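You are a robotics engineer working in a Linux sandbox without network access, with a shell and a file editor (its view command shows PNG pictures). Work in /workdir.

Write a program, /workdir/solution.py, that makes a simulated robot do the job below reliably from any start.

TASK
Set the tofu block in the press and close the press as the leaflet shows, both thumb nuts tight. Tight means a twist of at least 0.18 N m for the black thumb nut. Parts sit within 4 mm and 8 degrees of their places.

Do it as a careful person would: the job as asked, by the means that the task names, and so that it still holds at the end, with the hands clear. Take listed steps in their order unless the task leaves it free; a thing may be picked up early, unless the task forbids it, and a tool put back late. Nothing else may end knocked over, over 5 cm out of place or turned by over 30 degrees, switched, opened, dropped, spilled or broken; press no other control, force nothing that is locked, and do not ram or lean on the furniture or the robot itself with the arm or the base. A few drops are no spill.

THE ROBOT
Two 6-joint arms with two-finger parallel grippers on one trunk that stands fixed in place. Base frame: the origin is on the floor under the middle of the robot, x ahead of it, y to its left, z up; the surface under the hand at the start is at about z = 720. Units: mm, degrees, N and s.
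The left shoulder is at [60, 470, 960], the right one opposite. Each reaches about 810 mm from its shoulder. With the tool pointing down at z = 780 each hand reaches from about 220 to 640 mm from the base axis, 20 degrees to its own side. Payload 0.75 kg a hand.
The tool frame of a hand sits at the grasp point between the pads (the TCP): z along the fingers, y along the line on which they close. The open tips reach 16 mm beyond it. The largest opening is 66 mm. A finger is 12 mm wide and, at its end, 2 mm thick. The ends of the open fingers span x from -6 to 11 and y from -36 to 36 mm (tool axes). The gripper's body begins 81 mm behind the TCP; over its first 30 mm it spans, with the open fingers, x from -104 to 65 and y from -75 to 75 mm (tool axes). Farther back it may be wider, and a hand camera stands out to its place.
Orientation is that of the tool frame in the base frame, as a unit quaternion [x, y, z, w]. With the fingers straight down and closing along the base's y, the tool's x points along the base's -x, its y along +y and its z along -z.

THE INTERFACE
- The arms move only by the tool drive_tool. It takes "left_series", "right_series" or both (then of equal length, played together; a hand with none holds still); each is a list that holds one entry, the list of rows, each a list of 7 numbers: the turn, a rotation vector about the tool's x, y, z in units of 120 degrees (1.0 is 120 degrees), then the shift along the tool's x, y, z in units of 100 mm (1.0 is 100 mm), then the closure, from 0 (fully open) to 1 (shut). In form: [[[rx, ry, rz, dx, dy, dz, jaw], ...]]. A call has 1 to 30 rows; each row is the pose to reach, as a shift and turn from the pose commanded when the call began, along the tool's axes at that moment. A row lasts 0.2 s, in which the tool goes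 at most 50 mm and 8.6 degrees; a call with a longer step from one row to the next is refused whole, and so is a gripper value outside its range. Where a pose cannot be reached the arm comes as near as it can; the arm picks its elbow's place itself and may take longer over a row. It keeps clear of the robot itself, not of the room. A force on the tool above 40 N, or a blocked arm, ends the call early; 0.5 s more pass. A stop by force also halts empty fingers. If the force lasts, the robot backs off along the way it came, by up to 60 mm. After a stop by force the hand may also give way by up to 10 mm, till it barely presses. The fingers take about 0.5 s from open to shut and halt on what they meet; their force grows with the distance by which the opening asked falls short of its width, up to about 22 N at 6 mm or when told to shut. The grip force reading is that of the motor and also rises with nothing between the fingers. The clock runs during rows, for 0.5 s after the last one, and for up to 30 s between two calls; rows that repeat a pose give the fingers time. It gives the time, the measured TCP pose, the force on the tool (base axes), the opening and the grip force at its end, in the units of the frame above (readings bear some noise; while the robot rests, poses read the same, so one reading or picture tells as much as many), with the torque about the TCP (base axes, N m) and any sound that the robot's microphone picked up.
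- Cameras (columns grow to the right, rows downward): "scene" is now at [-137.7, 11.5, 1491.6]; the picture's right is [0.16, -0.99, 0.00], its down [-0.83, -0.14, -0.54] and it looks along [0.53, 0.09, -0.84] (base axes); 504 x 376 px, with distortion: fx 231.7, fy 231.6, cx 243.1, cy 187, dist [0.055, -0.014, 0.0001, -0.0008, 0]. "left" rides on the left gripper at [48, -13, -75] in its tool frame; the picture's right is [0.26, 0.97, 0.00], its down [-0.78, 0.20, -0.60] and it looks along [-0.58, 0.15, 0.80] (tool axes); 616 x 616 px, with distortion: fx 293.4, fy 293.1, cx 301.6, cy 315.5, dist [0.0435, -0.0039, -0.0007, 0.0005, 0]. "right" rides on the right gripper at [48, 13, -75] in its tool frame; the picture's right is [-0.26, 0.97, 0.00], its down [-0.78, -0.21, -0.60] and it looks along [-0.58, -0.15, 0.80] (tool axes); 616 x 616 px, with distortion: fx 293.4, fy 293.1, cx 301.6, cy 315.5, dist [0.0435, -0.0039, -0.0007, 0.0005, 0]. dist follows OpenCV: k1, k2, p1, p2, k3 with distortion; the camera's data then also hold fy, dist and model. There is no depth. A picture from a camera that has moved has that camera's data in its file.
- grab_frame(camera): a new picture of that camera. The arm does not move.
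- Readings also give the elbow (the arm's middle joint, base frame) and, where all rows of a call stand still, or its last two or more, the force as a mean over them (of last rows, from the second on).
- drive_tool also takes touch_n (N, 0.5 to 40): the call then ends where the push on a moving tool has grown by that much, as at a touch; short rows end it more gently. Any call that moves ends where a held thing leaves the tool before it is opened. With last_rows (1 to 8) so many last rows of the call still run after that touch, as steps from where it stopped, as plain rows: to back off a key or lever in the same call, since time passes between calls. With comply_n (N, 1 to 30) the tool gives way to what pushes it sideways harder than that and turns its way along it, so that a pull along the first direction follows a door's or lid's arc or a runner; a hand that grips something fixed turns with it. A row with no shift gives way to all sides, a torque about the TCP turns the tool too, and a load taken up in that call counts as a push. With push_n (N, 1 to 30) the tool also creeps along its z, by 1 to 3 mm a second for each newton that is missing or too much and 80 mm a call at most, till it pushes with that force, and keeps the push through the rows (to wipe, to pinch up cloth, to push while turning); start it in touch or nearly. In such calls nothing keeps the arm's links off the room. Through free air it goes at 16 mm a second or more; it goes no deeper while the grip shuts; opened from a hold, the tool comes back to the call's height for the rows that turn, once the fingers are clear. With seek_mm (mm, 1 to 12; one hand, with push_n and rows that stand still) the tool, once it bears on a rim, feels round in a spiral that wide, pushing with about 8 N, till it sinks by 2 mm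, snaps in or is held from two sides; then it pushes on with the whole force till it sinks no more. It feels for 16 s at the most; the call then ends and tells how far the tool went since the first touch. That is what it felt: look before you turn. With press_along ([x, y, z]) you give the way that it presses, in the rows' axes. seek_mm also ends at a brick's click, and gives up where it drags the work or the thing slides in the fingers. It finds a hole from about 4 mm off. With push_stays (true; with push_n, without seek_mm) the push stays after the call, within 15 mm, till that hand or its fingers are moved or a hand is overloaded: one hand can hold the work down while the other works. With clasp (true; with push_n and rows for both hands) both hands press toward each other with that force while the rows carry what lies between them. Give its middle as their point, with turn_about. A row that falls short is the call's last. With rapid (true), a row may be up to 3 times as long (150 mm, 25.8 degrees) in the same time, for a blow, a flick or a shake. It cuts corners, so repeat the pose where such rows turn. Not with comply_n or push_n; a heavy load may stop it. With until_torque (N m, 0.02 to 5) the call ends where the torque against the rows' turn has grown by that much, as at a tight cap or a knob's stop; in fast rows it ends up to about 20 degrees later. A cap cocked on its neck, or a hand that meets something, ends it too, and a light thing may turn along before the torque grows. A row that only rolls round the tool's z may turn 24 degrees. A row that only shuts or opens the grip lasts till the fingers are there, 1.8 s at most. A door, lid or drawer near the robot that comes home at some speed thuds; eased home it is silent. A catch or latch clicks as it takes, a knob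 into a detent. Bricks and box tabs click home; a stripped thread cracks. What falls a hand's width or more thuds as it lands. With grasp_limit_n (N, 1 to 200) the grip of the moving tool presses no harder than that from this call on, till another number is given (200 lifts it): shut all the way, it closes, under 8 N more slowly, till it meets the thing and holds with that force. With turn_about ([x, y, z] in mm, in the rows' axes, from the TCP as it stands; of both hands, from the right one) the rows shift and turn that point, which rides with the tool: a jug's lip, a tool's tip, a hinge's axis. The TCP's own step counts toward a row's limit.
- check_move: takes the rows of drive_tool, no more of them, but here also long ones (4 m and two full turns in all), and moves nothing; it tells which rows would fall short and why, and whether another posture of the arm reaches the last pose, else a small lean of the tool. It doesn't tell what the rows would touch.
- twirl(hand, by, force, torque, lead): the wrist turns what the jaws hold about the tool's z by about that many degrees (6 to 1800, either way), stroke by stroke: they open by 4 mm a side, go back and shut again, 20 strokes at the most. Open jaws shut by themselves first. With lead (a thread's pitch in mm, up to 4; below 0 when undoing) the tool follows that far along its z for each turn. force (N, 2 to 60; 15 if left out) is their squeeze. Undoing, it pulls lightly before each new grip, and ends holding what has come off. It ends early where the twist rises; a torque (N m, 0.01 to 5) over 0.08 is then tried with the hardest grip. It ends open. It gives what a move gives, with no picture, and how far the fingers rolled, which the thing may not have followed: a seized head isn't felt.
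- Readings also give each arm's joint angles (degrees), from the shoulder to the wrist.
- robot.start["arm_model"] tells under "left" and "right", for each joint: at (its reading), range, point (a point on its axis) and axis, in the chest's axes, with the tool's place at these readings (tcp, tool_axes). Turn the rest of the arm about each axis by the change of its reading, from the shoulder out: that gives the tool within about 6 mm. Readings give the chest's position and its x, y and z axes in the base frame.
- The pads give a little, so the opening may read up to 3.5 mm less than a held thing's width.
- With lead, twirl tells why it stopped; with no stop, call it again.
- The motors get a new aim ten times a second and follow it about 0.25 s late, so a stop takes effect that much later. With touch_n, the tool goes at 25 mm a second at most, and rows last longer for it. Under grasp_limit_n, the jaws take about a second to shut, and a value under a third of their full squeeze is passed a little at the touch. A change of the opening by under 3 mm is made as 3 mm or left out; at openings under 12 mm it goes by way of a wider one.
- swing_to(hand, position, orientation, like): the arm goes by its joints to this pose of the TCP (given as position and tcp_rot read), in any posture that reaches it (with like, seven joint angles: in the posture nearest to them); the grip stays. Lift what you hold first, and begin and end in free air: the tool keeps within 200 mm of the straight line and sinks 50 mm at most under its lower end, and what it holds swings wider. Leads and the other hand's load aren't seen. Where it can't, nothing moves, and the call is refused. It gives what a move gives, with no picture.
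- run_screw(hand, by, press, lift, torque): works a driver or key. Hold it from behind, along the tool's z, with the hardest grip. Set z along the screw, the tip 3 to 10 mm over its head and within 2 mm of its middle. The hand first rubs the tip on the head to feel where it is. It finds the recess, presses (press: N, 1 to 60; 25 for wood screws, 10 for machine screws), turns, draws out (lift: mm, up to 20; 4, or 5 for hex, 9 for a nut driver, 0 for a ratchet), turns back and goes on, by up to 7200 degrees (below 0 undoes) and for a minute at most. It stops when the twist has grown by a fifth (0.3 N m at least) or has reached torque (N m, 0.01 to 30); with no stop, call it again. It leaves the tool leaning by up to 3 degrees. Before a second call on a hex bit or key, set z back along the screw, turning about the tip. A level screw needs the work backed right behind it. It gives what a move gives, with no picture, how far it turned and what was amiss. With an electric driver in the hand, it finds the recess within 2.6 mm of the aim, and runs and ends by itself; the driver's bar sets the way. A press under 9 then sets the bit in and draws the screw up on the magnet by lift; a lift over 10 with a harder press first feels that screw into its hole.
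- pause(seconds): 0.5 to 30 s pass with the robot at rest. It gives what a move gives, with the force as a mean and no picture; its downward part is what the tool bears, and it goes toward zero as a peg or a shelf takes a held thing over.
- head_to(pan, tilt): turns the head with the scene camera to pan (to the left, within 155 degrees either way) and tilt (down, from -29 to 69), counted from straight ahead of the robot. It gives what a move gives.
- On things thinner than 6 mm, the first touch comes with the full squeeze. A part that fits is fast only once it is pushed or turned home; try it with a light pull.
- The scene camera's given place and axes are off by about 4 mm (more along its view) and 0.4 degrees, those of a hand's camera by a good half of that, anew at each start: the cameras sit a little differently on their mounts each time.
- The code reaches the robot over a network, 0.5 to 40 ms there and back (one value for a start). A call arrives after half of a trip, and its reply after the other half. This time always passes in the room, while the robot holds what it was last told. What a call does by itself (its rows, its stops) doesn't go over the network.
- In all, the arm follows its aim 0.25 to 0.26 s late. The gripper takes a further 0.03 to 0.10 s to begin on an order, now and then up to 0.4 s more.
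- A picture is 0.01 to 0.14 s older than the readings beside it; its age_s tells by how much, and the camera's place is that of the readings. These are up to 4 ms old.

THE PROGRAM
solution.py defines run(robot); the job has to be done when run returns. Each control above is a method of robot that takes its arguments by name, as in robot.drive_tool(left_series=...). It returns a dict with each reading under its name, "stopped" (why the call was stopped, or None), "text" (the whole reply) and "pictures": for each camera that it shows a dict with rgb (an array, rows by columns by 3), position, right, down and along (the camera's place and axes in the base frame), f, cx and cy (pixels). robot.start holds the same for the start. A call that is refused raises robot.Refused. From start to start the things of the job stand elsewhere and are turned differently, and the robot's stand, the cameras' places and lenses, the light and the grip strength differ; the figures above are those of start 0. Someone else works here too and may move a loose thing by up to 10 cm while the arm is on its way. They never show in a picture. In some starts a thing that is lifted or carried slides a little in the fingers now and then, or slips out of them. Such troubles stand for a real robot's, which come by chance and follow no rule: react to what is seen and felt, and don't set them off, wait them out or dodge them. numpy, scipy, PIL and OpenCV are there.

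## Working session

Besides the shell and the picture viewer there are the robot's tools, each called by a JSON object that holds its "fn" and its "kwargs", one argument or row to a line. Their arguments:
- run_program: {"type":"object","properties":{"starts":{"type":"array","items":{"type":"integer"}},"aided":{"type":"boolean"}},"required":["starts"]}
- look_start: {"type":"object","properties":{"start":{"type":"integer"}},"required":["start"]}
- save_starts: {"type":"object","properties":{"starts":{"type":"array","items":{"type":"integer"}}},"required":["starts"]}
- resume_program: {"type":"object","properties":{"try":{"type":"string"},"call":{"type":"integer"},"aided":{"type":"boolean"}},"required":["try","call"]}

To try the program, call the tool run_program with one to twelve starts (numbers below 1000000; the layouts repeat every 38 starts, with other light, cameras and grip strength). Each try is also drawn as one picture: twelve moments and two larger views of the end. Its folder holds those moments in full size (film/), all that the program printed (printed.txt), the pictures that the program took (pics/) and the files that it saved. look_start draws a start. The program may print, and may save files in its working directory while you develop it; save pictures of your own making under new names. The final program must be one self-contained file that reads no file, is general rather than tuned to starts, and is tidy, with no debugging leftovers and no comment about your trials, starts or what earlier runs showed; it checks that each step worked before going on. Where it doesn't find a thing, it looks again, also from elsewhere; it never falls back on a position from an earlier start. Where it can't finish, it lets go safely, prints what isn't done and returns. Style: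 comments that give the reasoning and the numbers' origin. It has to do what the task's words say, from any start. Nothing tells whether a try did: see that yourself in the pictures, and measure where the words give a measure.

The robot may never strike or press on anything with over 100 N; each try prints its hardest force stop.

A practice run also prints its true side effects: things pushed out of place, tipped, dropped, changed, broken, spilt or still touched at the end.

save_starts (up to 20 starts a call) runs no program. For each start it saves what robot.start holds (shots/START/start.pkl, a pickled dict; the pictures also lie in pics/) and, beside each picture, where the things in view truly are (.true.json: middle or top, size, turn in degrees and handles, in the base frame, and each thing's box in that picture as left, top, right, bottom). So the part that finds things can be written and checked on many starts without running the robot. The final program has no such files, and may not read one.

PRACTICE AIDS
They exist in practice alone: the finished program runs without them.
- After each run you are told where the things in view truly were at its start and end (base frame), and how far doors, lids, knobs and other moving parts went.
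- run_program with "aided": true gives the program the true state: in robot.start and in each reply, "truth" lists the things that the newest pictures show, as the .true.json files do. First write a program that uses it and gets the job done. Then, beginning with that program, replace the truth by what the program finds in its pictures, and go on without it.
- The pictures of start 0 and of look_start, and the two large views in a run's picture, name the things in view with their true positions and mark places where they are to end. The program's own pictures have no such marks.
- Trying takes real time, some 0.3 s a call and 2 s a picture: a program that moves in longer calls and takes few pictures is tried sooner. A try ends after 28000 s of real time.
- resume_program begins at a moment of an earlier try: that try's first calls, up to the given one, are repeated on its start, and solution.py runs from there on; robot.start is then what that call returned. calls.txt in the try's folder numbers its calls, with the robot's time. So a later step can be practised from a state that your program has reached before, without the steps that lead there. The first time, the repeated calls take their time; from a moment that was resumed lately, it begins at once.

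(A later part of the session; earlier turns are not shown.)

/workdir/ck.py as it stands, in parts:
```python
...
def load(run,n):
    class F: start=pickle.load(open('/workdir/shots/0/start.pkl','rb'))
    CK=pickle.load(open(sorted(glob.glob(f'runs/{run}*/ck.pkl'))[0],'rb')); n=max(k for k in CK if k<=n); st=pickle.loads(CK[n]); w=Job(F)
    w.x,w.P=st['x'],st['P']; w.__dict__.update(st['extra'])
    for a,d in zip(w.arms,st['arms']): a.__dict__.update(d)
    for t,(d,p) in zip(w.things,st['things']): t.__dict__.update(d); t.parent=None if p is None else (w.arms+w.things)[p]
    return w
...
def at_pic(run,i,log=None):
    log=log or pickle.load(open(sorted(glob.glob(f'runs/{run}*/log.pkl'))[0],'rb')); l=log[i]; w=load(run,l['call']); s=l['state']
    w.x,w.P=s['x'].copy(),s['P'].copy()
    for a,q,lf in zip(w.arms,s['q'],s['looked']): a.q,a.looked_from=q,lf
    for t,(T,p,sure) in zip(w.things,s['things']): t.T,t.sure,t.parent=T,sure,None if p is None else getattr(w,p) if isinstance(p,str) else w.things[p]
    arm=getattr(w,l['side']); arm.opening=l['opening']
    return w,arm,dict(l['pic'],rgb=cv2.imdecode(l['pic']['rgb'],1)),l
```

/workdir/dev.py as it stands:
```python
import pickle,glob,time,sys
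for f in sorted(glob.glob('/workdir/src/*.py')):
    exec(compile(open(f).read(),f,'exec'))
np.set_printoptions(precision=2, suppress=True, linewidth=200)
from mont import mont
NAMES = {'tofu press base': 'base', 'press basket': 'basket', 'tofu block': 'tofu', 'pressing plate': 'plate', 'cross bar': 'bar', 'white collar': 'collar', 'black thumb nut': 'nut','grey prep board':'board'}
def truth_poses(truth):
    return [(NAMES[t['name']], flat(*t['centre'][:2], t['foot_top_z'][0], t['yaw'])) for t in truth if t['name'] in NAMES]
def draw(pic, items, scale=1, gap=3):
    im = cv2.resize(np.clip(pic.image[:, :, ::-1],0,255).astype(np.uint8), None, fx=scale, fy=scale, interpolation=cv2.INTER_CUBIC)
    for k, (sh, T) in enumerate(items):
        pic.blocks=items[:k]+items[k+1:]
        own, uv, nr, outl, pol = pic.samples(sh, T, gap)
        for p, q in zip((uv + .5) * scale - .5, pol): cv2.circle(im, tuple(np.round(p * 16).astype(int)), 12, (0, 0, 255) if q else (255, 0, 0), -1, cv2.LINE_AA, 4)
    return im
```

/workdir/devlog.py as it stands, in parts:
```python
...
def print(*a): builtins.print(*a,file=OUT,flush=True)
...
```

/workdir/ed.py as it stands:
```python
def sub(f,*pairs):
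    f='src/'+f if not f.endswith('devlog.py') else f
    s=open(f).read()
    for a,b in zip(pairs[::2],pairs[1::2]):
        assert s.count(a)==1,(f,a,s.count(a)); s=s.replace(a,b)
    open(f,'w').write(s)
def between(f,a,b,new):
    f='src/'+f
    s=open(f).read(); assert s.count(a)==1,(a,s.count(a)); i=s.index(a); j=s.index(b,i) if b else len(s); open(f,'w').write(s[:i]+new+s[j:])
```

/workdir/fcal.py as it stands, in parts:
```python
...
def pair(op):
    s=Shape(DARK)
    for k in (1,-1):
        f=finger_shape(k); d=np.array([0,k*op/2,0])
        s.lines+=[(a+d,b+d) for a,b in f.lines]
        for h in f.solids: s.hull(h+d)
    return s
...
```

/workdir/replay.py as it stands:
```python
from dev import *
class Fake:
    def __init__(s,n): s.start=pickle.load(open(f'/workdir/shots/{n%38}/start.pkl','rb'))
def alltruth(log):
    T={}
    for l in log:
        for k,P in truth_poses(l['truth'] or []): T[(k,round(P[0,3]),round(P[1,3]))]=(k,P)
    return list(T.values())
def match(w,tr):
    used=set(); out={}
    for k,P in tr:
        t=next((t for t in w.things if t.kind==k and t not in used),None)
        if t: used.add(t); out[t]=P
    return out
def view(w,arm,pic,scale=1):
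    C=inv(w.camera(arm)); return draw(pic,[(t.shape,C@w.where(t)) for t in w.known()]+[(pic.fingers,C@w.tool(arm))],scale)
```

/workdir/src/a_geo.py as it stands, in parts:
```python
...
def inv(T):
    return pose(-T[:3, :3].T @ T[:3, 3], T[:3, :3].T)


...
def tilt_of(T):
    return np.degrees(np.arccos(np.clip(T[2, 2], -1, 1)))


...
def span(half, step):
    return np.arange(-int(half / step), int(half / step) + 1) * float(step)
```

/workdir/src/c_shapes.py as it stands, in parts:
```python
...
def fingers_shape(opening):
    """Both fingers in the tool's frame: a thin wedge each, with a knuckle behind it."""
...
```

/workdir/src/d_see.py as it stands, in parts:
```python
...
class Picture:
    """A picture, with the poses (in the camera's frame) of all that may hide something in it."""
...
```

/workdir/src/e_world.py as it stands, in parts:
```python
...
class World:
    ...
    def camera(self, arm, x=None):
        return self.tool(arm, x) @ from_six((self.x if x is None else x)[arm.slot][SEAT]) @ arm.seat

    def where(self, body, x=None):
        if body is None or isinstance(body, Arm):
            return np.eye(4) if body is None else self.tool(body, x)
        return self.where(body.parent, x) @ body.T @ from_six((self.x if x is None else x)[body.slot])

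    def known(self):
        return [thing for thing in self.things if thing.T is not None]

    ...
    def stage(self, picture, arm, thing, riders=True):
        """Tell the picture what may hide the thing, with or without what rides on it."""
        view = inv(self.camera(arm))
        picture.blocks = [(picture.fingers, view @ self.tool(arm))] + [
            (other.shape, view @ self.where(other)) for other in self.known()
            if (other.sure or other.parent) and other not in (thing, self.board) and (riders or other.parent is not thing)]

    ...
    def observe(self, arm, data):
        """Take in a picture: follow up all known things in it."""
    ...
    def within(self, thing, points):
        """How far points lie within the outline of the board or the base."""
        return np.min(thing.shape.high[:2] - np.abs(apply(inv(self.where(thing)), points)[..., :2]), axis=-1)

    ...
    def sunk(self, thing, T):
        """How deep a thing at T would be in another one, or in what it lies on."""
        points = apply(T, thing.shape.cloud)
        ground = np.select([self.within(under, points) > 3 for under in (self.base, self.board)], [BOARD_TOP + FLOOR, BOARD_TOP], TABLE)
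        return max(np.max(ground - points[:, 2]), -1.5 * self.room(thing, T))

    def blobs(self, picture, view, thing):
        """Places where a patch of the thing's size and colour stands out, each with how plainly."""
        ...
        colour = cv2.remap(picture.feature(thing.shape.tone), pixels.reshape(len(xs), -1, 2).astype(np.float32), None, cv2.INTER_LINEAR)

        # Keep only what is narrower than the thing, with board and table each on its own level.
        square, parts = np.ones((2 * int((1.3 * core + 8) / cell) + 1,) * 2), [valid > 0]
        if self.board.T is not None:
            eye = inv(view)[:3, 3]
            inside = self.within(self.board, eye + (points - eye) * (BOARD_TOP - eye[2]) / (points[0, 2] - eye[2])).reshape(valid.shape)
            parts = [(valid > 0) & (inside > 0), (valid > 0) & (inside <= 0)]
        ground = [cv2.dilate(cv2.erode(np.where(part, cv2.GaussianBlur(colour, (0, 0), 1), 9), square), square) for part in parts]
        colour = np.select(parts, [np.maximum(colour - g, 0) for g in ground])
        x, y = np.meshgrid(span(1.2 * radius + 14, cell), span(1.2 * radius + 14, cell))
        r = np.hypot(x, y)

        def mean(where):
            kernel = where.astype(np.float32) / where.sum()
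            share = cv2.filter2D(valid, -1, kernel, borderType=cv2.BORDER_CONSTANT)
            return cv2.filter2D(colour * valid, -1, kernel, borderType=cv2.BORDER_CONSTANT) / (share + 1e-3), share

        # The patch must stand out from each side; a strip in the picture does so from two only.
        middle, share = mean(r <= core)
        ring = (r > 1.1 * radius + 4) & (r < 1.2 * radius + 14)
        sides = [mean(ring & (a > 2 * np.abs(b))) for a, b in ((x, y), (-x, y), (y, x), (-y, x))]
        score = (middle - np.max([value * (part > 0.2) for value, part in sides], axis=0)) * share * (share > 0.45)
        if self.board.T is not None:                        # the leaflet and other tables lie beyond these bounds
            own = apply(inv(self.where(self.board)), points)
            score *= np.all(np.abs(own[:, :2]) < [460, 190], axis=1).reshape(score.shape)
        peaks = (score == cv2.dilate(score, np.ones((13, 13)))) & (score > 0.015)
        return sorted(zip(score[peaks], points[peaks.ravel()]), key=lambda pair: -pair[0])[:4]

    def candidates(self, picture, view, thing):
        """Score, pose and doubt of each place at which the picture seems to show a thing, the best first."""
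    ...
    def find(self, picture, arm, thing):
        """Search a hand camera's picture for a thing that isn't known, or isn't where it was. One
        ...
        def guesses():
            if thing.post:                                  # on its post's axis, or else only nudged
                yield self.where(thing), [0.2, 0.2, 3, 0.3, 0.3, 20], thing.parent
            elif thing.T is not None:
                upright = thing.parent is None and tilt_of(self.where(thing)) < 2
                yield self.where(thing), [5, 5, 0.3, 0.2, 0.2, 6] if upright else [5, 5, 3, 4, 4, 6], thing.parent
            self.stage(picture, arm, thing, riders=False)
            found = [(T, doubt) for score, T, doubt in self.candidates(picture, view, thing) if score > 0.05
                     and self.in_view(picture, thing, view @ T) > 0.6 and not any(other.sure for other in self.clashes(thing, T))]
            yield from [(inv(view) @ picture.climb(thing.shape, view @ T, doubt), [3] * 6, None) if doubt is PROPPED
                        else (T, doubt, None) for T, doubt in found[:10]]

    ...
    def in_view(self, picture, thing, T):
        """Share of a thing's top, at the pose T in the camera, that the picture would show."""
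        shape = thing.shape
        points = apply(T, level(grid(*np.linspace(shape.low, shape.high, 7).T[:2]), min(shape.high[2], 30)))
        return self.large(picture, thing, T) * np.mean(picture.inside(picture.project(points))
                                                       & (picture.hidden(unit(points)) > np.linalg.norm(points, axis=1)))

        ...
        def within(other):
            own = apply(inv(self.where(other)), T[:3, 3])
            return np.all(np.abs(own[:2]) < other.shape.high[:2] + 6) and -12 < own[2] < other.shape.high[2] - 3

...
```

View /workdir/v/a.png

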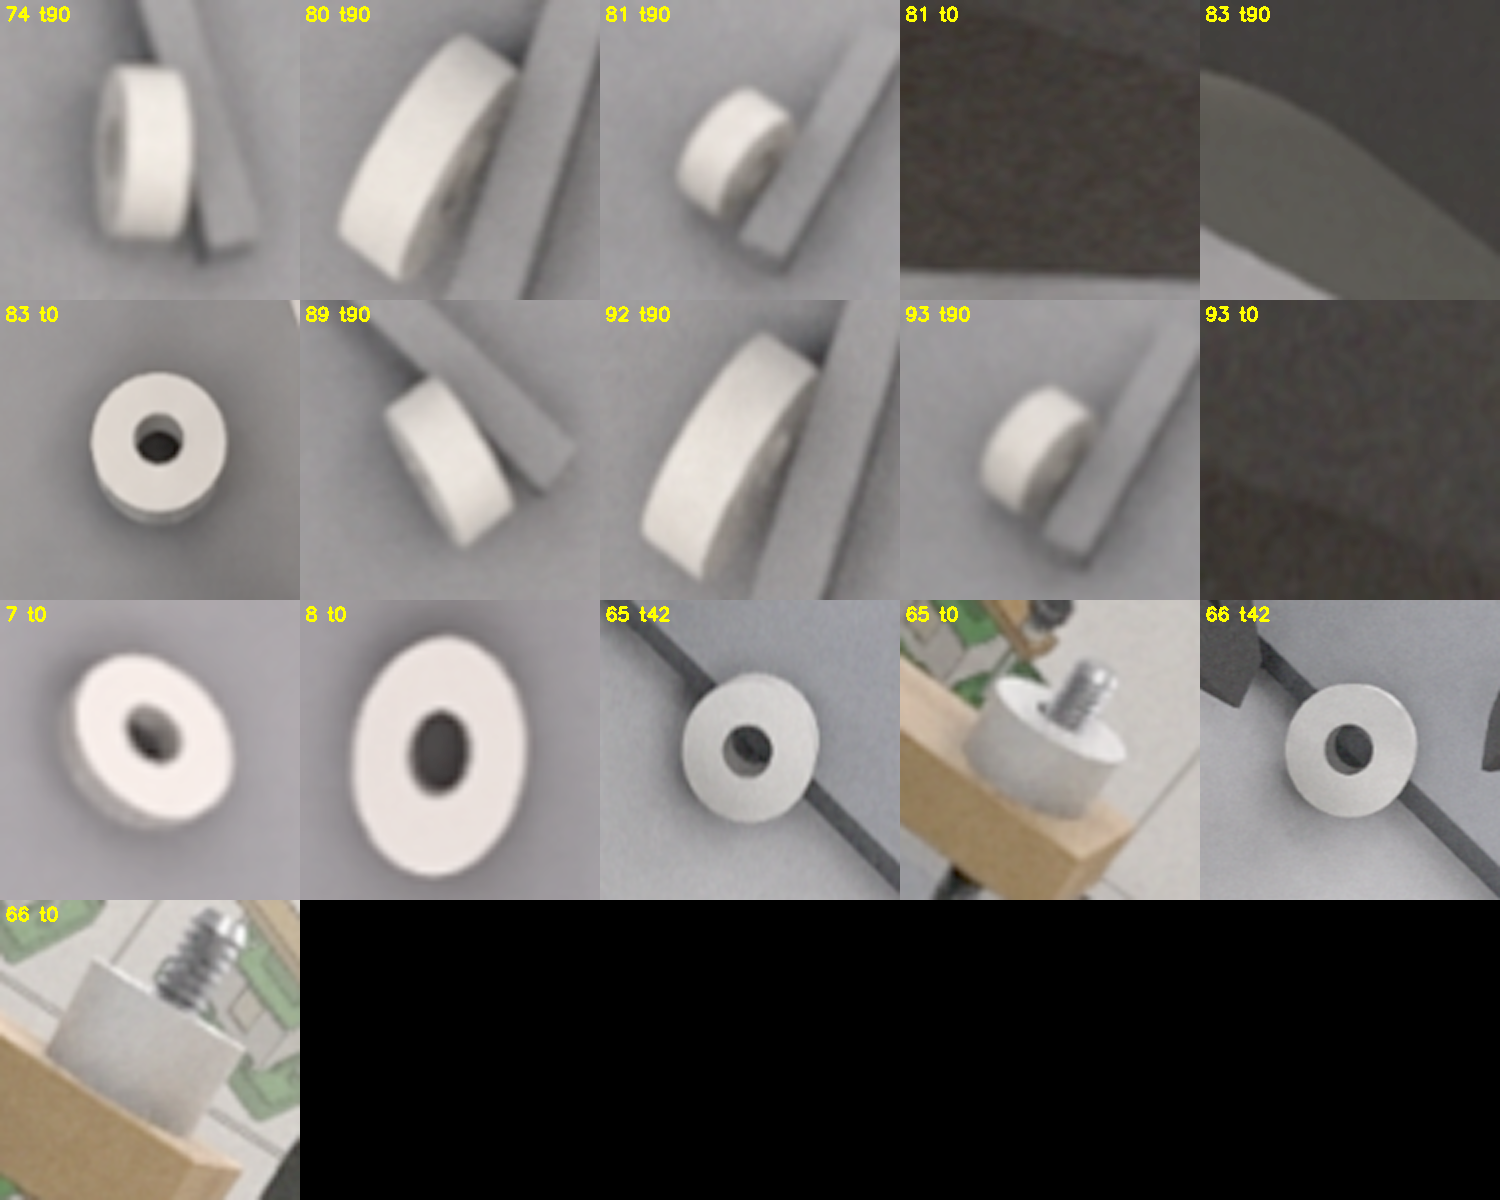

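```bash
cd /workdir; export OMP_NUM_THREADS=1 OPENBLAS_NUM_THREADS=1; cat > t43.py <<'E'
from ck import *
run=sys.argv[1]; log=pickle.load(open(sorted(glob.glob(f'runs/{run}*/log.pkl'))[0],'rb'))
for i in eval(sys.argv[2]):
  for tum in (False,True):
    w,arm,data,l=at_pic(run,i,log); ts=[t for t in w.collars if not t.post]; print(i,[w.where(t)[:3,3].round() for t in ts if t.T is not None])
    for o in w.things: o.tumbled=False; o.width=56
    for t in ts: t.T=None; t.sure=False; t.parent=None; t.tumbled=tum
    pic=w.observe(arm,data); view=inv(w.camera(arm)); w.stage(pic,arm,t,False)
    print(' blobs',[(round(float(s),2),p[:2].round().tolist()) for s,p in w.blobs(pic,view,t)])
    for s,T,d in w.candidates(pic,view,t)[:6]: print('   ',round(s,2),T[:3,3].round(),round(tilt_of(T)),d,round(w.in_view(pic,t,view@T),2),round(w.sunk(t,T),1))
    print('  ->',w.find(pic,arm,t),t.matched)
E
python3 t43.py 031_start11 "[65,66,9,10,11]"
```

```text
65 [array([ 292., -105.,  727.])]
 blobs [(0.04, [425.0, -242.0]), (0.03, [295.0, -165.0]), (0.02, [582.0, 318.0]), (0.02, [562.0, 292.0])]
    0.04 [ 432. -233.  729.] 0 [8, 8, 0.3, 0.2, 0.2, 8] 0.88 -0.6
    0.02 [ 303. -157.  733.] 37 [8, 8, 3, 6, 6, 8] 1.0 -0.5
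    0.01 [568. 302. 729.] 0 [8, 8, 0.3, 0.2, 0.2, 8] 0.0 -0.6
    0.01 [573. 308. 729.] 0 [8, 8, 0.3, 0.2, 0.2, 8] 0.0 -0.6
  -> False 0.0
65 [array([ 292., -105.,  727.])]
 blobs [(0.51, [432.0, -38.0]), (0.13, [498.0, -42.0]), (0.05, [432.0, 125.0]), (0.04, [425.0, -242.0])]
    0.28 [453. -48. 748.] 90 [8. 8. 1. 2. 2. 8.] 0.78 9.3
    0.28 [453. -48. 748.] 90 [6, 6, 6, 10, 10, 10] 0.78 9.3
    0.24 [484. -41. 741.] 90 [8. 8. 1. 2. 2. 8.] 0.31 6.1
    0.24 [484. -41. 741.] 90 [6, 6, 6, 10, 10, 10] 0.31 6.1
    0.16 [493. -27. 729.] 0 [8, 8, 0.3, 0.2, 0.2, 8] 0.37 5.5
    0.16 [493. -27. 729.] 0 [6, 6, 6, 10, 10, 10] 0.37 5.5
  -> False 0.0
66 [array([ 291., -105.,  727.])]
 blobs [(0.05, [348.0, -55.0]), (0.04, [305.0, -148.0]), (0.02, [288.0, -105.0])]
    0.05 [ 305. -144.  729.] 0 [8, 8, 0.3, 0.2, 0.2, 8] 0.9 -0.6
    0.04 [ 290. -105.  727.] 31 [8, 8, 3, 6, 6, 8] 1.0 -1.8
    0.03 [357. -45. 729.] 0 [8, 8, 0.3, 0.2, 0.2, 8] 1.0 -0.6
  -> False 0.0
66 [array([ 291., -105.,  727.])]
 blobs [(0.52, [438.0, -38.0]), (0.05, [348.0, -55.0]), (0.05, [500.0, -42.0]), (0.04, [305.0, -148.0])]
    0.37 [457. -47. 748.] 90 [8. 8. 1. 2. 2. 8.] 0.73 8.3
    0.37 [457. -47. 748.] 90 [6, 6, 6, 10, 10, 10] 0.73 8.3
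    0.22 [423. -31. 736.] 0 [8, 8, 0.5, 0.3, 0.3, 8] 0.9 3.4
    0.22 [423. -31. 736.] 0 [6, 6, 6, 10, 10, 10] 0.9 3.4
    0.08 [483. -39. 741.] 90 [8. 8. 1. 2. 2. 8.] 0.61 6.0
    0.08 [483. -39. 741.] 90 [6, 6, 6, 10, 10, 10] 0.61 6.0
  -> False 0.0
9 [array([ 407., -194.,  729.]), array([ 291., -105.,  728.])]
 blobs [(0.51, [408.0, -192.0]), (0.07, [468.0, -252.0]), (0.04, [638.0, -298.0]), (0.04, [292.0, -108.0])]
    0.5 [ 408. -192.  729.] 0 [8, 8, 0.3, 0.2, 0.2, 8] 1.0 -0.6
    0.07 [ 292. -104.  727.] 37 [8, 8, 3, 6, 6, 8] 0.39 0.2
    0.03 [ 642. -298.  720.] 0 [8, 8, 0.3, 0.2, 0.2, 8] 0.0 -0.6
    0.02 [ 472. -254.  729.] 0 [8, 8, 0.3, 0.2, 0.2, 8] 0.57 5.9
  -> False 0.817047817047817
9 [array([ 407., -194.,  729.]), array([ 291., -105.,  728.])]
 blobs [(0.51, [408.0, -192.0]), (0.27, [460.0, -38.0]), (0.1, [495.0, -275.0]), (0.08, [472.0, -245.0])]
    0.5 [ 408. -194.  729.] 0 [8, 8, 0.3, 0.2, 0.2, 8] 1.0 -0.6
    0.43 [ 411. -192.  741.] 90 [8. 8. 1. 2. 2. 8.] 1.0 0.0
    0.17 [458. -31. 741.] 90 [8. 8. 1. 2. 2. 8.] 0.51 7.7
    0.17 [458. -31. 741.] 90 [6, 6, 6, 10, 10, 10] 0.51 7.7
    0.13 [464. -52. 729.] 0 [8, 8, 0.3, 0.2, 0.2, 8] 1.0 -0.6
    0.13 [464. -52. 729.] 0 [6, 6, 6, 10, 10, 10] 1.0 -0.6
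  -> False 0.817047817047817
10 [array([ 407., -194.,  729.]), array([ 291., -105.,  728.])]
 blobs [(0.08, [462.0, 130.0]), (0.08, [430.0, 22.0]), (0.06, [425.0, 155.0]), (0.04, [425.0, 228.0])]
    0.06 [472. 129. 729.] 0 [8, 8, 0.3, 0.2, 0.2, 8] 0.94 -0.6
    0.04 [435.  13. 729.] 0 [8, 8, 0.3, 0.2, 0.2, 8] 0.94 -0.6
    0.03 [417. 153. 729.] 0 [8, 8, 0.3, 0.2, 0.2, 8] 1.0 -0.6
    0.02 [421. 220. 729.] 0 [8, 8, 0.3, 0.2, 0.2, 8] 1.0 -0.6
  -> False 0.817047817047817
10 [array([ 407., -194.,  729.]), array([ 291., -105.,  728.])]
 blobs [(0.32, [505.0, -35.0]), (0.3, [508.0, 95.0]), (0.13, [410.0, 185.0]), (0.1, [488.0, 142.0])]
    0.21 [511.  92. 748.] 90 [8. 8. 1. 2. 2. 8.] 1.0 -1.0
    0.21 [511.  92. 748.] 90 [6, 6, 6, 10, 10, 10] 1.0 -1.0
    0.2 [504. 102. 736.] 0 [8, 8, 0.5, 0.3, 0.3, 8] 1.0 -1.6
    0.2 [504. 102. 736.] 0 [6, 6, 6, 10, 10, 10] 1.0 -1.6
    0.16 [493. -32. 748.] 90 [8. 8. 1. 2. 2. 8.] 0.78 4.4
    0.16 [493. -32. 748.] 90 [6, 6, 6, 10, 10, 10] 0.78 4.4
  -> False 0.817047817047817
11 [array([ 407., -194.,  729.]), array([ 291., -105.,  728.])]
 blobs [(0.09, [415.0, 2.0]), (0.06, [455.0, 128.0]), (0.05, [422.0, 152.0]), (0.02, [402.0, 90.0])]
    0.06 [425.   3. 729.] 0 [8, 8, 0.3, 0.2, 0.2, 8] 0.88 -0.6
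    0.04 [465. 119. 729.] 0 [8, 8, 0.3, 0.2, 0.2, 8] 1.0 -0.6
    0.03 [416. 154. 729.] 0 [8, 8, 0.3, 0.2, 0.2, 8] 1.0 0.2
    0.02 [393. 100. 729.] 0 [8, 8, 0.3, 0.2, 0.2, 8] 0.92 -0.6
  -> False 0.817047817047817
11 [array([ 407., -194.,  729.]), array([ 291., -105.,  728.])]
 blobs [(0.34, [522.0, 108.0]), (0.11, [418.0, -2.0]), (0.1, [475.0, 138.0]), (0.09, [498.0, 155.0])]
    0.23 [543. 101. 748.] 90 [8. 8. 1. 2. 2. 8.] 1.0 7.9
    0.23 [543. 101. 748.] 90 [6, 6, 6, 10, 10, 10] 1.0 7.9
    0.21 [524.  96. 736.] 0 [8, 8, 0.5, 0.3, 0.3, 8] 0.65 10.1
    0.21 [524.  96. 736.] 0 [6, 6, 6, 10, 10, 10] 0.65 10.1
    0.1 [431.  -9. 741.] 90 [8. 8. 1. 2. 2. 8.] 1.0 0.4
    0.1 [431.  -9. 741.] 90 [6, 6, 6, 10, 10, 10] 1.0 0.4
  -> False 0.817047817047817
```

```bash
cd /workdir; export OMP_NUM_THREADS=1 OPENBLAS_NUM_THREADS=1; cat t11.py; cat > t44.py <<'E'
"""blob scores of loose things in survey pictures"""
from ck import *
runs=[r.split('/')[1] for r in sorted(glob.glob('runs/028*')+glob.glob('runs/031*')+glob.glob('runs/032*'))]
out=[]
for run in runs[int(sys.argv[1])::2]:
    log=pickle.load(open(f'runs/{run}/log.pkl','rb'))
    w10=at_pic(run,10,log)[0]; ref=[(t.T is not None and t.sure) and inv(w10.where(w10.board))@w10.where(t) for t in w10.things]
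    for i in range(1,10):
        w,arm,data,l=at_pic(run,i,log)
        if w.board.T is None: continue
        for t in w.things: t.tumbled=False
        pic=Picture(data); pic.fingers=fingers_shape(66); view=inv(np.eye(4)); 
        view=[P for k,P in l['poses'] if k=='board'][0]@inv(w.where(w.board))
        for k,t in enumerate(w.things):
            if k<2 or ref[k] is False: continue
            T=w.where(w.board)@ref[k]; w.stage(pic,arm,t,False); pic.blocks=[(pic.fingers,l['tool'])]+[(o.shape,view@w.where(o)) for o in w.known() if o.sure and o not in (t,w.board)]
            if w.in_view(pic,t,view@T)<0.8: continue
            B=w.blobs(pic,view,t); hit=[(n,s) for n,(s,p) in enumerate(B) if np.linalg.norm((p-T[:3,3])[:2])<0.5*np.linalg.norm(t.shape.high[:2])+4]
            out.append((run,i,t.kind,*(hit[0] if hit else (9,0)),float(w.within(w.board,T[:3,3])),max([s for s,p in B if all(np.linalg.norm((p-(w.where(w.board)@r)[:3,3])[:2])>1.2*np.linalg.norm(o.shape.high[:2])+10 for r,o in zip(ref[2:],w.things[2:]) if r is not False)],default=0)))
pickle.dump(out,open(f'o{sys.argv[1]}.pkl','wb'))
E
cat > t45.py <<'E'
import pickle,numpy as np
o=pickle.load(open('o0.pkl','rb'))+pickle.load(open('o1.pkl','rb'))
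for kind in ('bar','plate','tofu','basket','nut','collar'):
    r=[x for x in o if x[2]==kind]; s=np.array([x[4] for x in r]); print(kind,len(r),'score pct',np.percentile(s,[0,5,20,50]).round(2),'ranks',np.bincount([min(x[3],5) for x in r]),'false pct',np.percentile([x[6] for x in r],[50,90,100]).round(2))
print([(x[0][2:],x[1],x[2],x[3],round(float(x[4]),2),round(x[5])) for x in o if x[4]<0.07])
E
(python3 t44.py 0 & python3 t44.py 1; wait); python3 t45.py
```

```text
from replay import *
def errs(w,tr):
    s=''
    for t in w.things:
        if t.T is None: s+=f' {t.kind}:MISSING'; continue
        T=w.where(t); P=min((P for k,P in tr if k==t.kind),key=lambda P:np.linalg.norm(P[:3,3]-T[:3,3]))
        s+=' %s(%.0f %.0f %.0f %.0f)'%(t.kind[:4],*(T[:3,3]-P[:3,3]),wrap(yaw_of(T)-yaw_of(P),t.period or 1e-3))
    return s
def go(n):
    out=[]
    log=pickle.load(open(f'runs/011_start{n}/log.pkl','rb'))[0]
    w=World(Fake(n)); tr=alltruth(log); t0=time.time()
    w.overview(log[0]['pic'])
    out.append(errs(w,tr))
    for a in w.arms:
        L=[l for l in log if l['side']==a.side]
        a.q=L[0]['q']; a.opening=L[0]['opening']; w.calibrate(a,L[0]['pic'])
        for i in range(5):
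            l=L[i]; a.q=l['q']; pic=w.observe(a,l['pic']); seen=[t.seen for t in w.things]; w.review(pic,a)
            out.append(f'{a.side[0]}{i} '+' '.join(('%s%.2f'%(t.kind[:4],t.matched) if t.matched else '')+('' if s_ else '+' if t.seen else '!') for t,s_ in zip(w.things,seen) if t.seen or t.matched))
            if len(sys.argv)>1: cv2.imwrite(f'v/{n}{a.side[0]}{i}.png',cv2.rotate(view(w,a,pic,1.5),cv2.ROTATE_180))
    return f'{n} {time.time()-t0:.0f}s '+'\n'.join(out if len(sys.argv)>1 else out[:0])+'\n   '+errs(w,tr)
    return f'{n} {time.time()-t0:.0f}s '+' '.join('%.2f'%getattr(t,'score',0) for t in w.things)+'\n   '+errs(w,tr)
if __name__=='__main__':
    from multiprocessing import Pool
    for r in Pool(2).map(go,[int(a) for a in sys.argv[1:]] or (0,3,6,9,11,13,15,30,33,36)): print(r)
bar 87 score pct [0.   0.35 0.44 0.46] ranks [83  1  1  0  0  2] false pct [0.   0.06 0.14]
plate 78 score pct [0.38 0.45 0.49 0.52] ranks [78] false pct [0.   0.04 0.14]
tofu 76 score pct [0.   0.   0.1  0.21] ranks [61  4  1  1  0  9] false pct [0.06 0.09 0.1 ]
basket 94 score pct [0.   0.   0.17 0.28] ranks [73  8  2  2  0  9] false pct [0.14 0.28 0.33]
nut 165 score pct [0.   0.36 0.44 0.51] ranks [162   1   0   0   0   2] false pct [0.06 0.11 0.56]
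collar 145 score pct [0.05 0.19 0.35 0.42] ranks [139   5   0   1] false pct [0.06 0.1  0.81]
[('8_start0', 5, 'tofu', 9, 0.0, 47), ('8_start0', 5, 'collar', 0, 0.05, -50), ('8_start0', 6, 'tofu', 9, 0.0, 47), ('8_start13', 3, 'tofu', 9, 0.0, 103), ('8_start26', 1, 'tofu', 9, 0.0, 44), ('8_start26', 4, 'tofu', 9, 0.0, 44), ('8_start26', 9, 'nut', 9, 0.0, 120), ('8_start5', 4, 'basket', 9, 0.0, 65), ('1_start11', 4, 'tofu', 1, 0.03, 45), ('1_start11', 5, 'tofu', 3, 0.05, 45), ('1_start37', 5, 'basket', 9, 0.0, 47), ('1_start5', 4, 'basket', 9, 0.0, 65), ('2_start12', 5, 'basket', 9, 0.0, 58), ('2_start20', 6, 'nut', 9, 0.0, 19), ('8_start11', 4, 'tofu', 1, 0.03, 46), ('8_start11', 5, 'tofu', 1, 0.06, 46), ('8_start15', 5, 'tofu', 9, 0.0, 89), ('8_start3', 4, 'basket', 9, 0.0, 70), ('8_start7', 5, 'tofu', 2, 0.06, 39), ('8_start7', 6, 'tofu', 9, 0.0, 39), ('1_start10', 5, 'tofu', 9, 0.0, 57), ('1_start23', 5, 'basket', 9, 0.0, 78), ('1_start4', 5, 'basket', 9, 0.0, 47), ('1_start4', 9, 'bar', 9, 0.0, 115), ('1_start8', 4, 'bar', 9, 0.0, 52), ('2_start14', 5, 'tofu', 9, 0.0, 62), ('2_start19', 5, 'basket', 9, 0.0, 57), ('2_start19', 6, 'basket', 9, 0.0, 57)]
```

```bash
cd /workdir; export OMP_NUM_THREADS=1 OPENBLAS_NUM_THREADS=1; grep -n "coll" runs/031_start11/out.txt | head -14 | cut -c1-150; grep -n "coll" runs/028_start15/out.txt | head -14 | cut -c1-150; python3 - <<'E'
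from ed import *
between('e_world.py',"        ground = [cv2.dilate(","        x, y = np.meshgrid(",'''        smooth, heights = cv2.GaussianBlur(colour, (0, 0), 1), []
        for part in parts:
            enough = cv2.filter2D(part.astype(np.float32), -1, square, borderType=cv2.BORDER_CONSTANT) > 0.45 * square.size
            ground = cv2.dilate(np.where(enough, cv2.erode(np.where(part, smooth, 9), square), -9), square)
            heights.append(np.maximum(colour - ground, 0) * (ground > -9))
        colour = np.select(parts, heights)
''')
E
(python3 t44.py 0 & python3 t44.py 1; wait); python3 t45.py;  python3 t43.py 031_start11 "[65,66,9]" | grep -v "^    0"
```

```text
3:  pic1 [9] l z1000 base0.81 boar0.83 bar0.72 plat0.99 bask0.94 nut0.88 nut0.88 coll0.61!
4:  pic2 [11] l z962 base0.84 boar0.89 plat0.92 bask0.98 nut0.78 nut0.87 coll0.93 coll0.50!
7:  pic5 [19] r z999 base0.73 boar0.57! bar0.82 plat0.94 tofu0.74 bask0.90 nut0.97 nut0.94 coll0.72 coll0.86
8:  pic6 [21] r z1001 base0.88 boar0.49! bar0.93 plat0.98 tofu0.99 bask0.92 nut0.87 nut0.85 coll0.93 coll0.89
9:  pic7 [23] r z960 base0.88 boar0.71 bar0.94 plat0.96 nut0.88 nut0.88 coll0.91 coll0.96
10:  pic8 [25] r z970 base0.99 boar0.96 bar0.85 nut0.73 coll0.97
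11:  pic9 [27] r z981 base1.00 boar0.94 bar1.00 nut0.83 coll0.84 coll0.82
26:  pic17 [52] r z836 base0.98 bar0.94 plat0.97 nut0.82 coll1.00 coll0.85
27:  pic18 [55] r z778 base0.96 bar1.00 nut0.90 coll0.73
31:  pic20 [62] r z781 base0.54! boar0.49! bar1.00 nut0.82 coll0.82 | held [ -0.9  -0.   21.2 179.8   0.2   0.4] rel [-190.4  199.5   30.8  -48.6    0
32:  pic21 [64] r z758 base0.79 boar0.58! bar1.00 nut0.86 coll0.77 | held [ -0.9  -0.   21.2 179.7   0.2   0.3] rel [-192.6  200.4    7.5  -48.7    0.
34:  pic22 [66] r z750 base0.58! boar0.67 bar1.00 nut0.86 coll0.73 | held [ -0.9  -0.   21.2 179.7   0.2   0.3] rel [-189.5  198.7   -0.6  -48.7    0.
35:  pic23 [70] r z815 base0.74 boar0.40! bar1.00 tofu0.89 bask0.87 nut0.84 coll0.93 coll0.86
38:  pic24 [73] l z832 base0.95 boar0.71 bar0.98 coll0.91
3:  pic1 [9] l z1000 base0.97 boar0.77 bar0.95 nut0.77 nut0.82 coll0.94
6:  pic4 [15] l z979 base0.96 boar0.94 plat0.97 tofu1.00 bask0.99 coll0.97
7:  pic5 [19] r z999 base0.79 boar0.75 bar0.99 plat0.89 tofu0.90 bask0.70 nut0.75 nut0.93 coll0.28!
11:  pic9 [27] r z981 boar0.97 bar0.96 coll0.90
23:  pic16 [48] l z837 base0.94 boar0.83 bar0.90 bask0.99 nut0.86 coll0.88
28:  pic17 [50] l z851 base0.86 boar0.88 plat0.97 tofu0.98 bask0.82 coll0.88
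29:  pic18 [52] l z791 base0.95 boar0.99 plat0.97 tofu0.99 bask0.78 coll0.89
32:  pic19 [56] l z789 base0.92 boar1.00 plat0.98 tofu0.90 coll0.90 | held [   3.3   -0.4   31.5    0.1 -179.9   -3.8] rel [136.1 156.1  27.7 -88.5   
65:  pic37 [106] l z871 base0.93 boar0.76 bar0.65 plat0.85 bask0.09! nut0.40! coll0.64
100:== install collar right 33 [   0.    8.   17.  114. -114.   24.]
101:  pic55 [159] r z823 base0.74 boar0.52! bar0.90 plat0.69 bask0.56! nut0.76 nut0.89 coll0.95
102:  pic56 [162] r z764 base0.94 boar0.49! bar0.56! plat0.53! bask0.41! nut0.72 nut0.89 coll1.00
106:  pic57 [167] r z777 base0.90 boar0.74 bar0.83 nut0.79 nut0.91 coll0.73 | held [  -0.1   11.9   17.2  112.8 -113.1   26.9] rel [-346.   156.3   26
107:  pic58 [170] r z882 base0.99 boar0.64! bar0.84 plat0.71 bask0.60! nut0.33! coll0.31! coll0.96 | held [   0.    11.9   17.1  111.7 -113.3   27.7] 
bar 87 score pct [0.16 0.35 0.44 0.46] ranks [83  2  2] false pct [0.   0.06 0.14]
plate 78 score pct [0.43 0.45 0.49 0.52] ranks [78] false pct [0.   0.04 0.14]
tofu 76 score pct [0.   0.   0.12 0.22] ranks [60  3  3  3  0  7] false pct [0.07 0.15 0.22]
basket 94 score pct [0.   0.   0.12 0.24] ranks [44 15 10  8  0 17] false pct [0.21 0.63 0.84]
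nut 165 score pct [0.   0.27 0.42 0.5 ] ranks [159   5   0   0   0   1] false pct [0.06 0.14 0.6 ]
collar 145 score pct [0.   0.27 0.37 0.42] ranks [132  10   1   1   0   1] false pct [0.07 0.13 0.89]
[('8_start0', 5, 'collar', 1, 0.05, -50), ('8_start0', 8, 'collar', 9, 0.0, -50), ('8_start13', 3, 'tofu', 9, 0.0, 103), ('8_start26', 1, 'tofu', 3, 0.03, 44), ('8_start26', 4, 'tofu', 9, 0.0, 44), ('8_start26', 4, 'basket', 9, 0.0, 50), ('8_start26', 9, 'nut', 9, 0.0, 120), ('8_start5', 4, 'basket', 9, 0.0, 65), ('1_start11', 5, 'tofu', 9, 0.0, 45), ('1_start37', 5, 'basket', 9, 0.0, 47), ('1_start5', 4, 'basket', 9, 0.0, 65), ('2_start12', 5, 'basket', 9, 0.0, 58), ('2_start20', 6, 'basket', 9, 0.0, 89), ('8_start11', 5, 'tofu', 2, 0.05, 46), ('8_start15', 5, 'tofu', 9, 0.0, 89), ('8_start15', 6, 'basket', 9, 0.0, 130), ('8_start3', 4, 'basket', 9, 0.0, 70), ('8_start7', 5, 'tofu', 3, 0.05, 39), ('8_start7', 5, 'basket', 9, 0.0, 67), ('8_start7', 6, 'tofu', 9, 0.0, 39), ('1_start10', 5, 'tofu', 9, 0.0, 57), ('1_start10', 5, 'basket', 9, 0.0, 74), ('1_start10', 6, 'basket', 9, 0.0, 74), ('1_start4', 5, 'basket', 9, 0.0, 47), ('1_start4', 6, 'basket', 9, 0.0, 47), ('2_start14', 5, 'tofu', 9, 0.0, 62), ('2_start14', 5, 'basket', 9, 0.0, 105), ('2_start14', 6, 'tofu', 3, 0.06, 62), ('2_start14', 6, 'basket', 9, 0.0, 105), ('2_start19', 6, 'basket', 9, 0.0, 57), ('2_start22', 6, 'basket', 9, 0.0, 107)]
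65 [array([ 292., -105.,  727.])]
 blobs [(0.07, [625.0, 465.0]), (0.04, [595.0, 340.0]), (0.03, [425.0, -240.0]), (0.03, [432.0, 170.0])]
  -> False 0.0
65 [array([ 292., -105.,  727.])]
 blobs [(0.27, [435.0, -42.0]), (0.14, [498.0, -42.0]), (0.12, [455.0, -30.0]), (0.1, [422.0, 105.0])]
  -> False 0.0
66 [array([ 291., -105.,  727.])]
 blobs [(0.07, [408.0, -85.0]), (0.04, [615.0, -38.0]), (0.04, [270.0, -85.0]), (0.03, [350.0, -52.0])]
  -> False 0.0
66 [array([ 291., -105.,  727.])]
 blobs [(0.76, [465.0, -75.0]), (0.47, [438.0, -40.0]), (0.04, [398.0, -98.0]), (0.04, [615.0, -38.0])]
  -> False 0.0
9 [array([ 407., -194.,  729.]), array([ 291., -105.,  728.])]
 blobs [(0.5, [408.0, -192.0]), (0.11, [292.0, -108.0]), (0.09, [475.0, -312.0]), (0.06, [468.0, -252.0])]
  -> False 0.817047817047817
9 [array([ 407., -194.,  729.]), array([ 291., -105.,  728.])]
 blobs [(0.5, [408.0, -192.0]), (0.41, [468.0, -30.0]), (0.19, [485.0, -310.0]), (0.11, [292.0, -108.0])]
  -> False 0.817047817047817
```

```bash
cd /workdir; export OMP_NUM_THREADS=1 OPENBLAS_NUM_THREADS=1; python3 - <<'E'
from ed import *
between('e_world.py',"        smooth, heights = cv2.GaussianBlur","        if self.board.T is not None:                        # the leaflet",'''        ground = [cv2.dilate(cv2.erode(np.where(part, cv2.GaussianBlur(colour, (0, 0), 1), 9), square), square) for part in parts]
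        x, y = np.meshgrid(span(1.2 * radius + 14, cell), span(1.2 * radius + 14, cell))
        r = np.hypot(x, y)

        def contrast(values, core, inner, outer):
            """How far a patch stands out from each side of a ring; a strip does so from two only."""
            def mean(where):
                kernel = where.astype(np.float32) / where.sum()
                share = cv2.filter2D(valid, -1, kernel, borderType=cv2.BORDER_CONSTANT)
                return cv2.filter2D(values * valid, -1, kernel, borderType=cv2.BORDER_CONSTANT) / (share + 1e-3), share

            middle, share = mean(r <= core)
            sides = [mean((r > inner) & (r < outer) & (a > 2 * np.abs(b))) for a, b in ((x, y), (-x, y), (y, x), (-y, x))]
            return np.maximum(middle - np.max([value * (part > 0.2) for value, part in sides], axis=0), 0) * share * (share > 0.45)

        score = contrast(np.select(parts, [np.maximum(colour - g, 0) for g in ground]), core, 1.1 * radius + 4, 1.2 * radius + 14)
        if thing.kind == 'collar':                          # on a light top, its dark hole shows best
            score += 0.5 * contrast(cv2.dilate(colour, np.ones((7, 7))) - colour, 3.6, 6, 11)
''')
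sub('e_world.py',"key=lambda pair: -pair[0])[:4]","key=lambda pair: -pair[0])[:6 if thing.tumbled and thing.period < 180 else 4]",
"for T, doubt in found[:10]]","for T, doubt in found[:16 if thing.period < 180 else 10]]")
E
(python3 t44.py 0 & python3 t44.py 1; wait); python3 t45.py;  python3 t43.py 031_start11 "[65,66,9]" | grep -v "^    0"
```

```text
bar 87 score pct [0.   0.35 0.44 0.46] ranks [83  1  1  0  0  2] false pct [0.   0.06 0.14]
plate 78 score pct [0.38 0.45 0.49 0.52] ranks [78] false pct [0.   0.04 0.14]
tofu 76 score pct [0.   0.   0.1  0.21] ranks [61  4  1  1  0  9] false pct [0.06 0.09 0.1 ]
basket 94 score pct [0.   0.   0.17 0.28] ranks [73  8  2  2  0  9] false pct [0.14 0.28 0.33]
nut 165 score pct [0.   0.36 0.44 0.51] ranks [162   1   0   0   0   2] false pct [0.06 0.11 0.56]
collar 145 score pct [0.28 0.42 0.73 0.88] ranks [142   3] false pct [0.   0.13 0.81]
[('8_start0', 5, 'tofu', 9, 0.0, 47), ('8_start0', 6, 'tofu', 9, 0.0, 47), ('8_start13', 3, 'tofu', 9, 0.0, 103), ('8_start26', 1, 'tofu', 9, 0.0, 44), ('8_start26', 4, 'tofu', 9, 0.0, 44), ('8_start26', 9, 'nut', 9, 0.0, 120), ('8_start5', 4, 'basket', 9, 0.0, 65), ('1_start11', 4, 'tofu', 1, 0.03, 45), ('1_start11', 5, 'tofu', 3, 0.05, 45), ('1_start37', 5, 'basket', 9, 0.0, 47), ('1_start5', 4, 'basket', 9, 0.0, 65), ('2_start12', 5, 'basket', 9, 0.0, 58), ('2_start20', 6, 'nut', 9, 0.0, 19), ('8_start11', 4, 'tofu', 1, 0.03, 46), ('8_start11', 5, 'tofu', 1, 0.06, 46), ('8_start15', 5, 'tofu', 9, 0.0, 89), ('8_start3', 4, 'basket', 9, 0.0, 70), ('8_start7', 5, 'tofu', 2, 0.06, 39), ('8_start7', 6, 'tofu', 9, 0.0, 39), ('1_start10', 5, 'tofu', 9, 0.0, 57), ('1_start23', 5, 'basket', 9, 0.0, 78), ('1_start4', 5, 'basket', 9, 0.0, 47), ('1_start4', 9, 'bar', 9, 0.0, 115), ('1_start8', 4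, 'bar', 9, 0.0, 52), ('2_start14', 5, 'tofu', 9, 0.0, 62), ('2_start19', 5, 'basket', 9, 0.0, 57), ('2_start19', 6, 'basket', 9, 0.0, 57)]
65 [array([ 292., -105.,  727.])]
 blobs [(0.69, [285.0, -105.0]), (0.16, [458.0, -250.0]), (0.08, [580.0, 205.0]), (0.04, [425.0, -242.0])]
  -> False 0.0
65 [array([ 292., -105.,  727.])]
 blobs [(0.69, [285.0, -105.0]), (0.51, [432.0, -38.0]), (0.25, [510.0, -42.0]), (0.24, [395.0, -65.0]), (0.16, [458.0, -250.0]), (0.13, [418.0, 98.0])]
  -> True 0.8510869565217392
66 [array([ 291., -105.,  727.])]
 blobs [(0.67, [285.0, -105.0]), (0.05, [348.0, -55.0]), (0.04, [285.0, -192.0]), (0.04, [305.0, -148.0])]
  -> False 0.0
66 [array([ 291., -105.,  727.])]
 blobs [(0.67, [285.0, -105.0]), (0.57, [448.0, -42.0]), (0.35, [285.0, -88.0]), (0.23, [508.0, -38.0]), (0.2, [325.0, -165.0]), (0.17, [388.0, -62.0])]
  -> True 0.9865384615384616
9 [array([ 407., -194.,  729.]), array([ 291., -105.,  728.])]
 blobs [(1.05, [408.0, -192.0]), (0.14, [298.0, -115.0]), (0.13, [465.0, -240.0]), (0.08, [608.0, -308.0])]
  -> False 0.817047817047817
9 [array([ 407., -194.,  729.]), array([ 291., -105.,  728.])]
 blobs [(1.05, [408.0, -192.0]), (0.6, [500.0, -278.0]), (0.27, [460.0, -38.0]), (0.17, [472.0, -240.0]), (0.14, [298.0, -115.0]), (0.13, [435.0, -40.0])]
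  -> False 0.817047817047817
```

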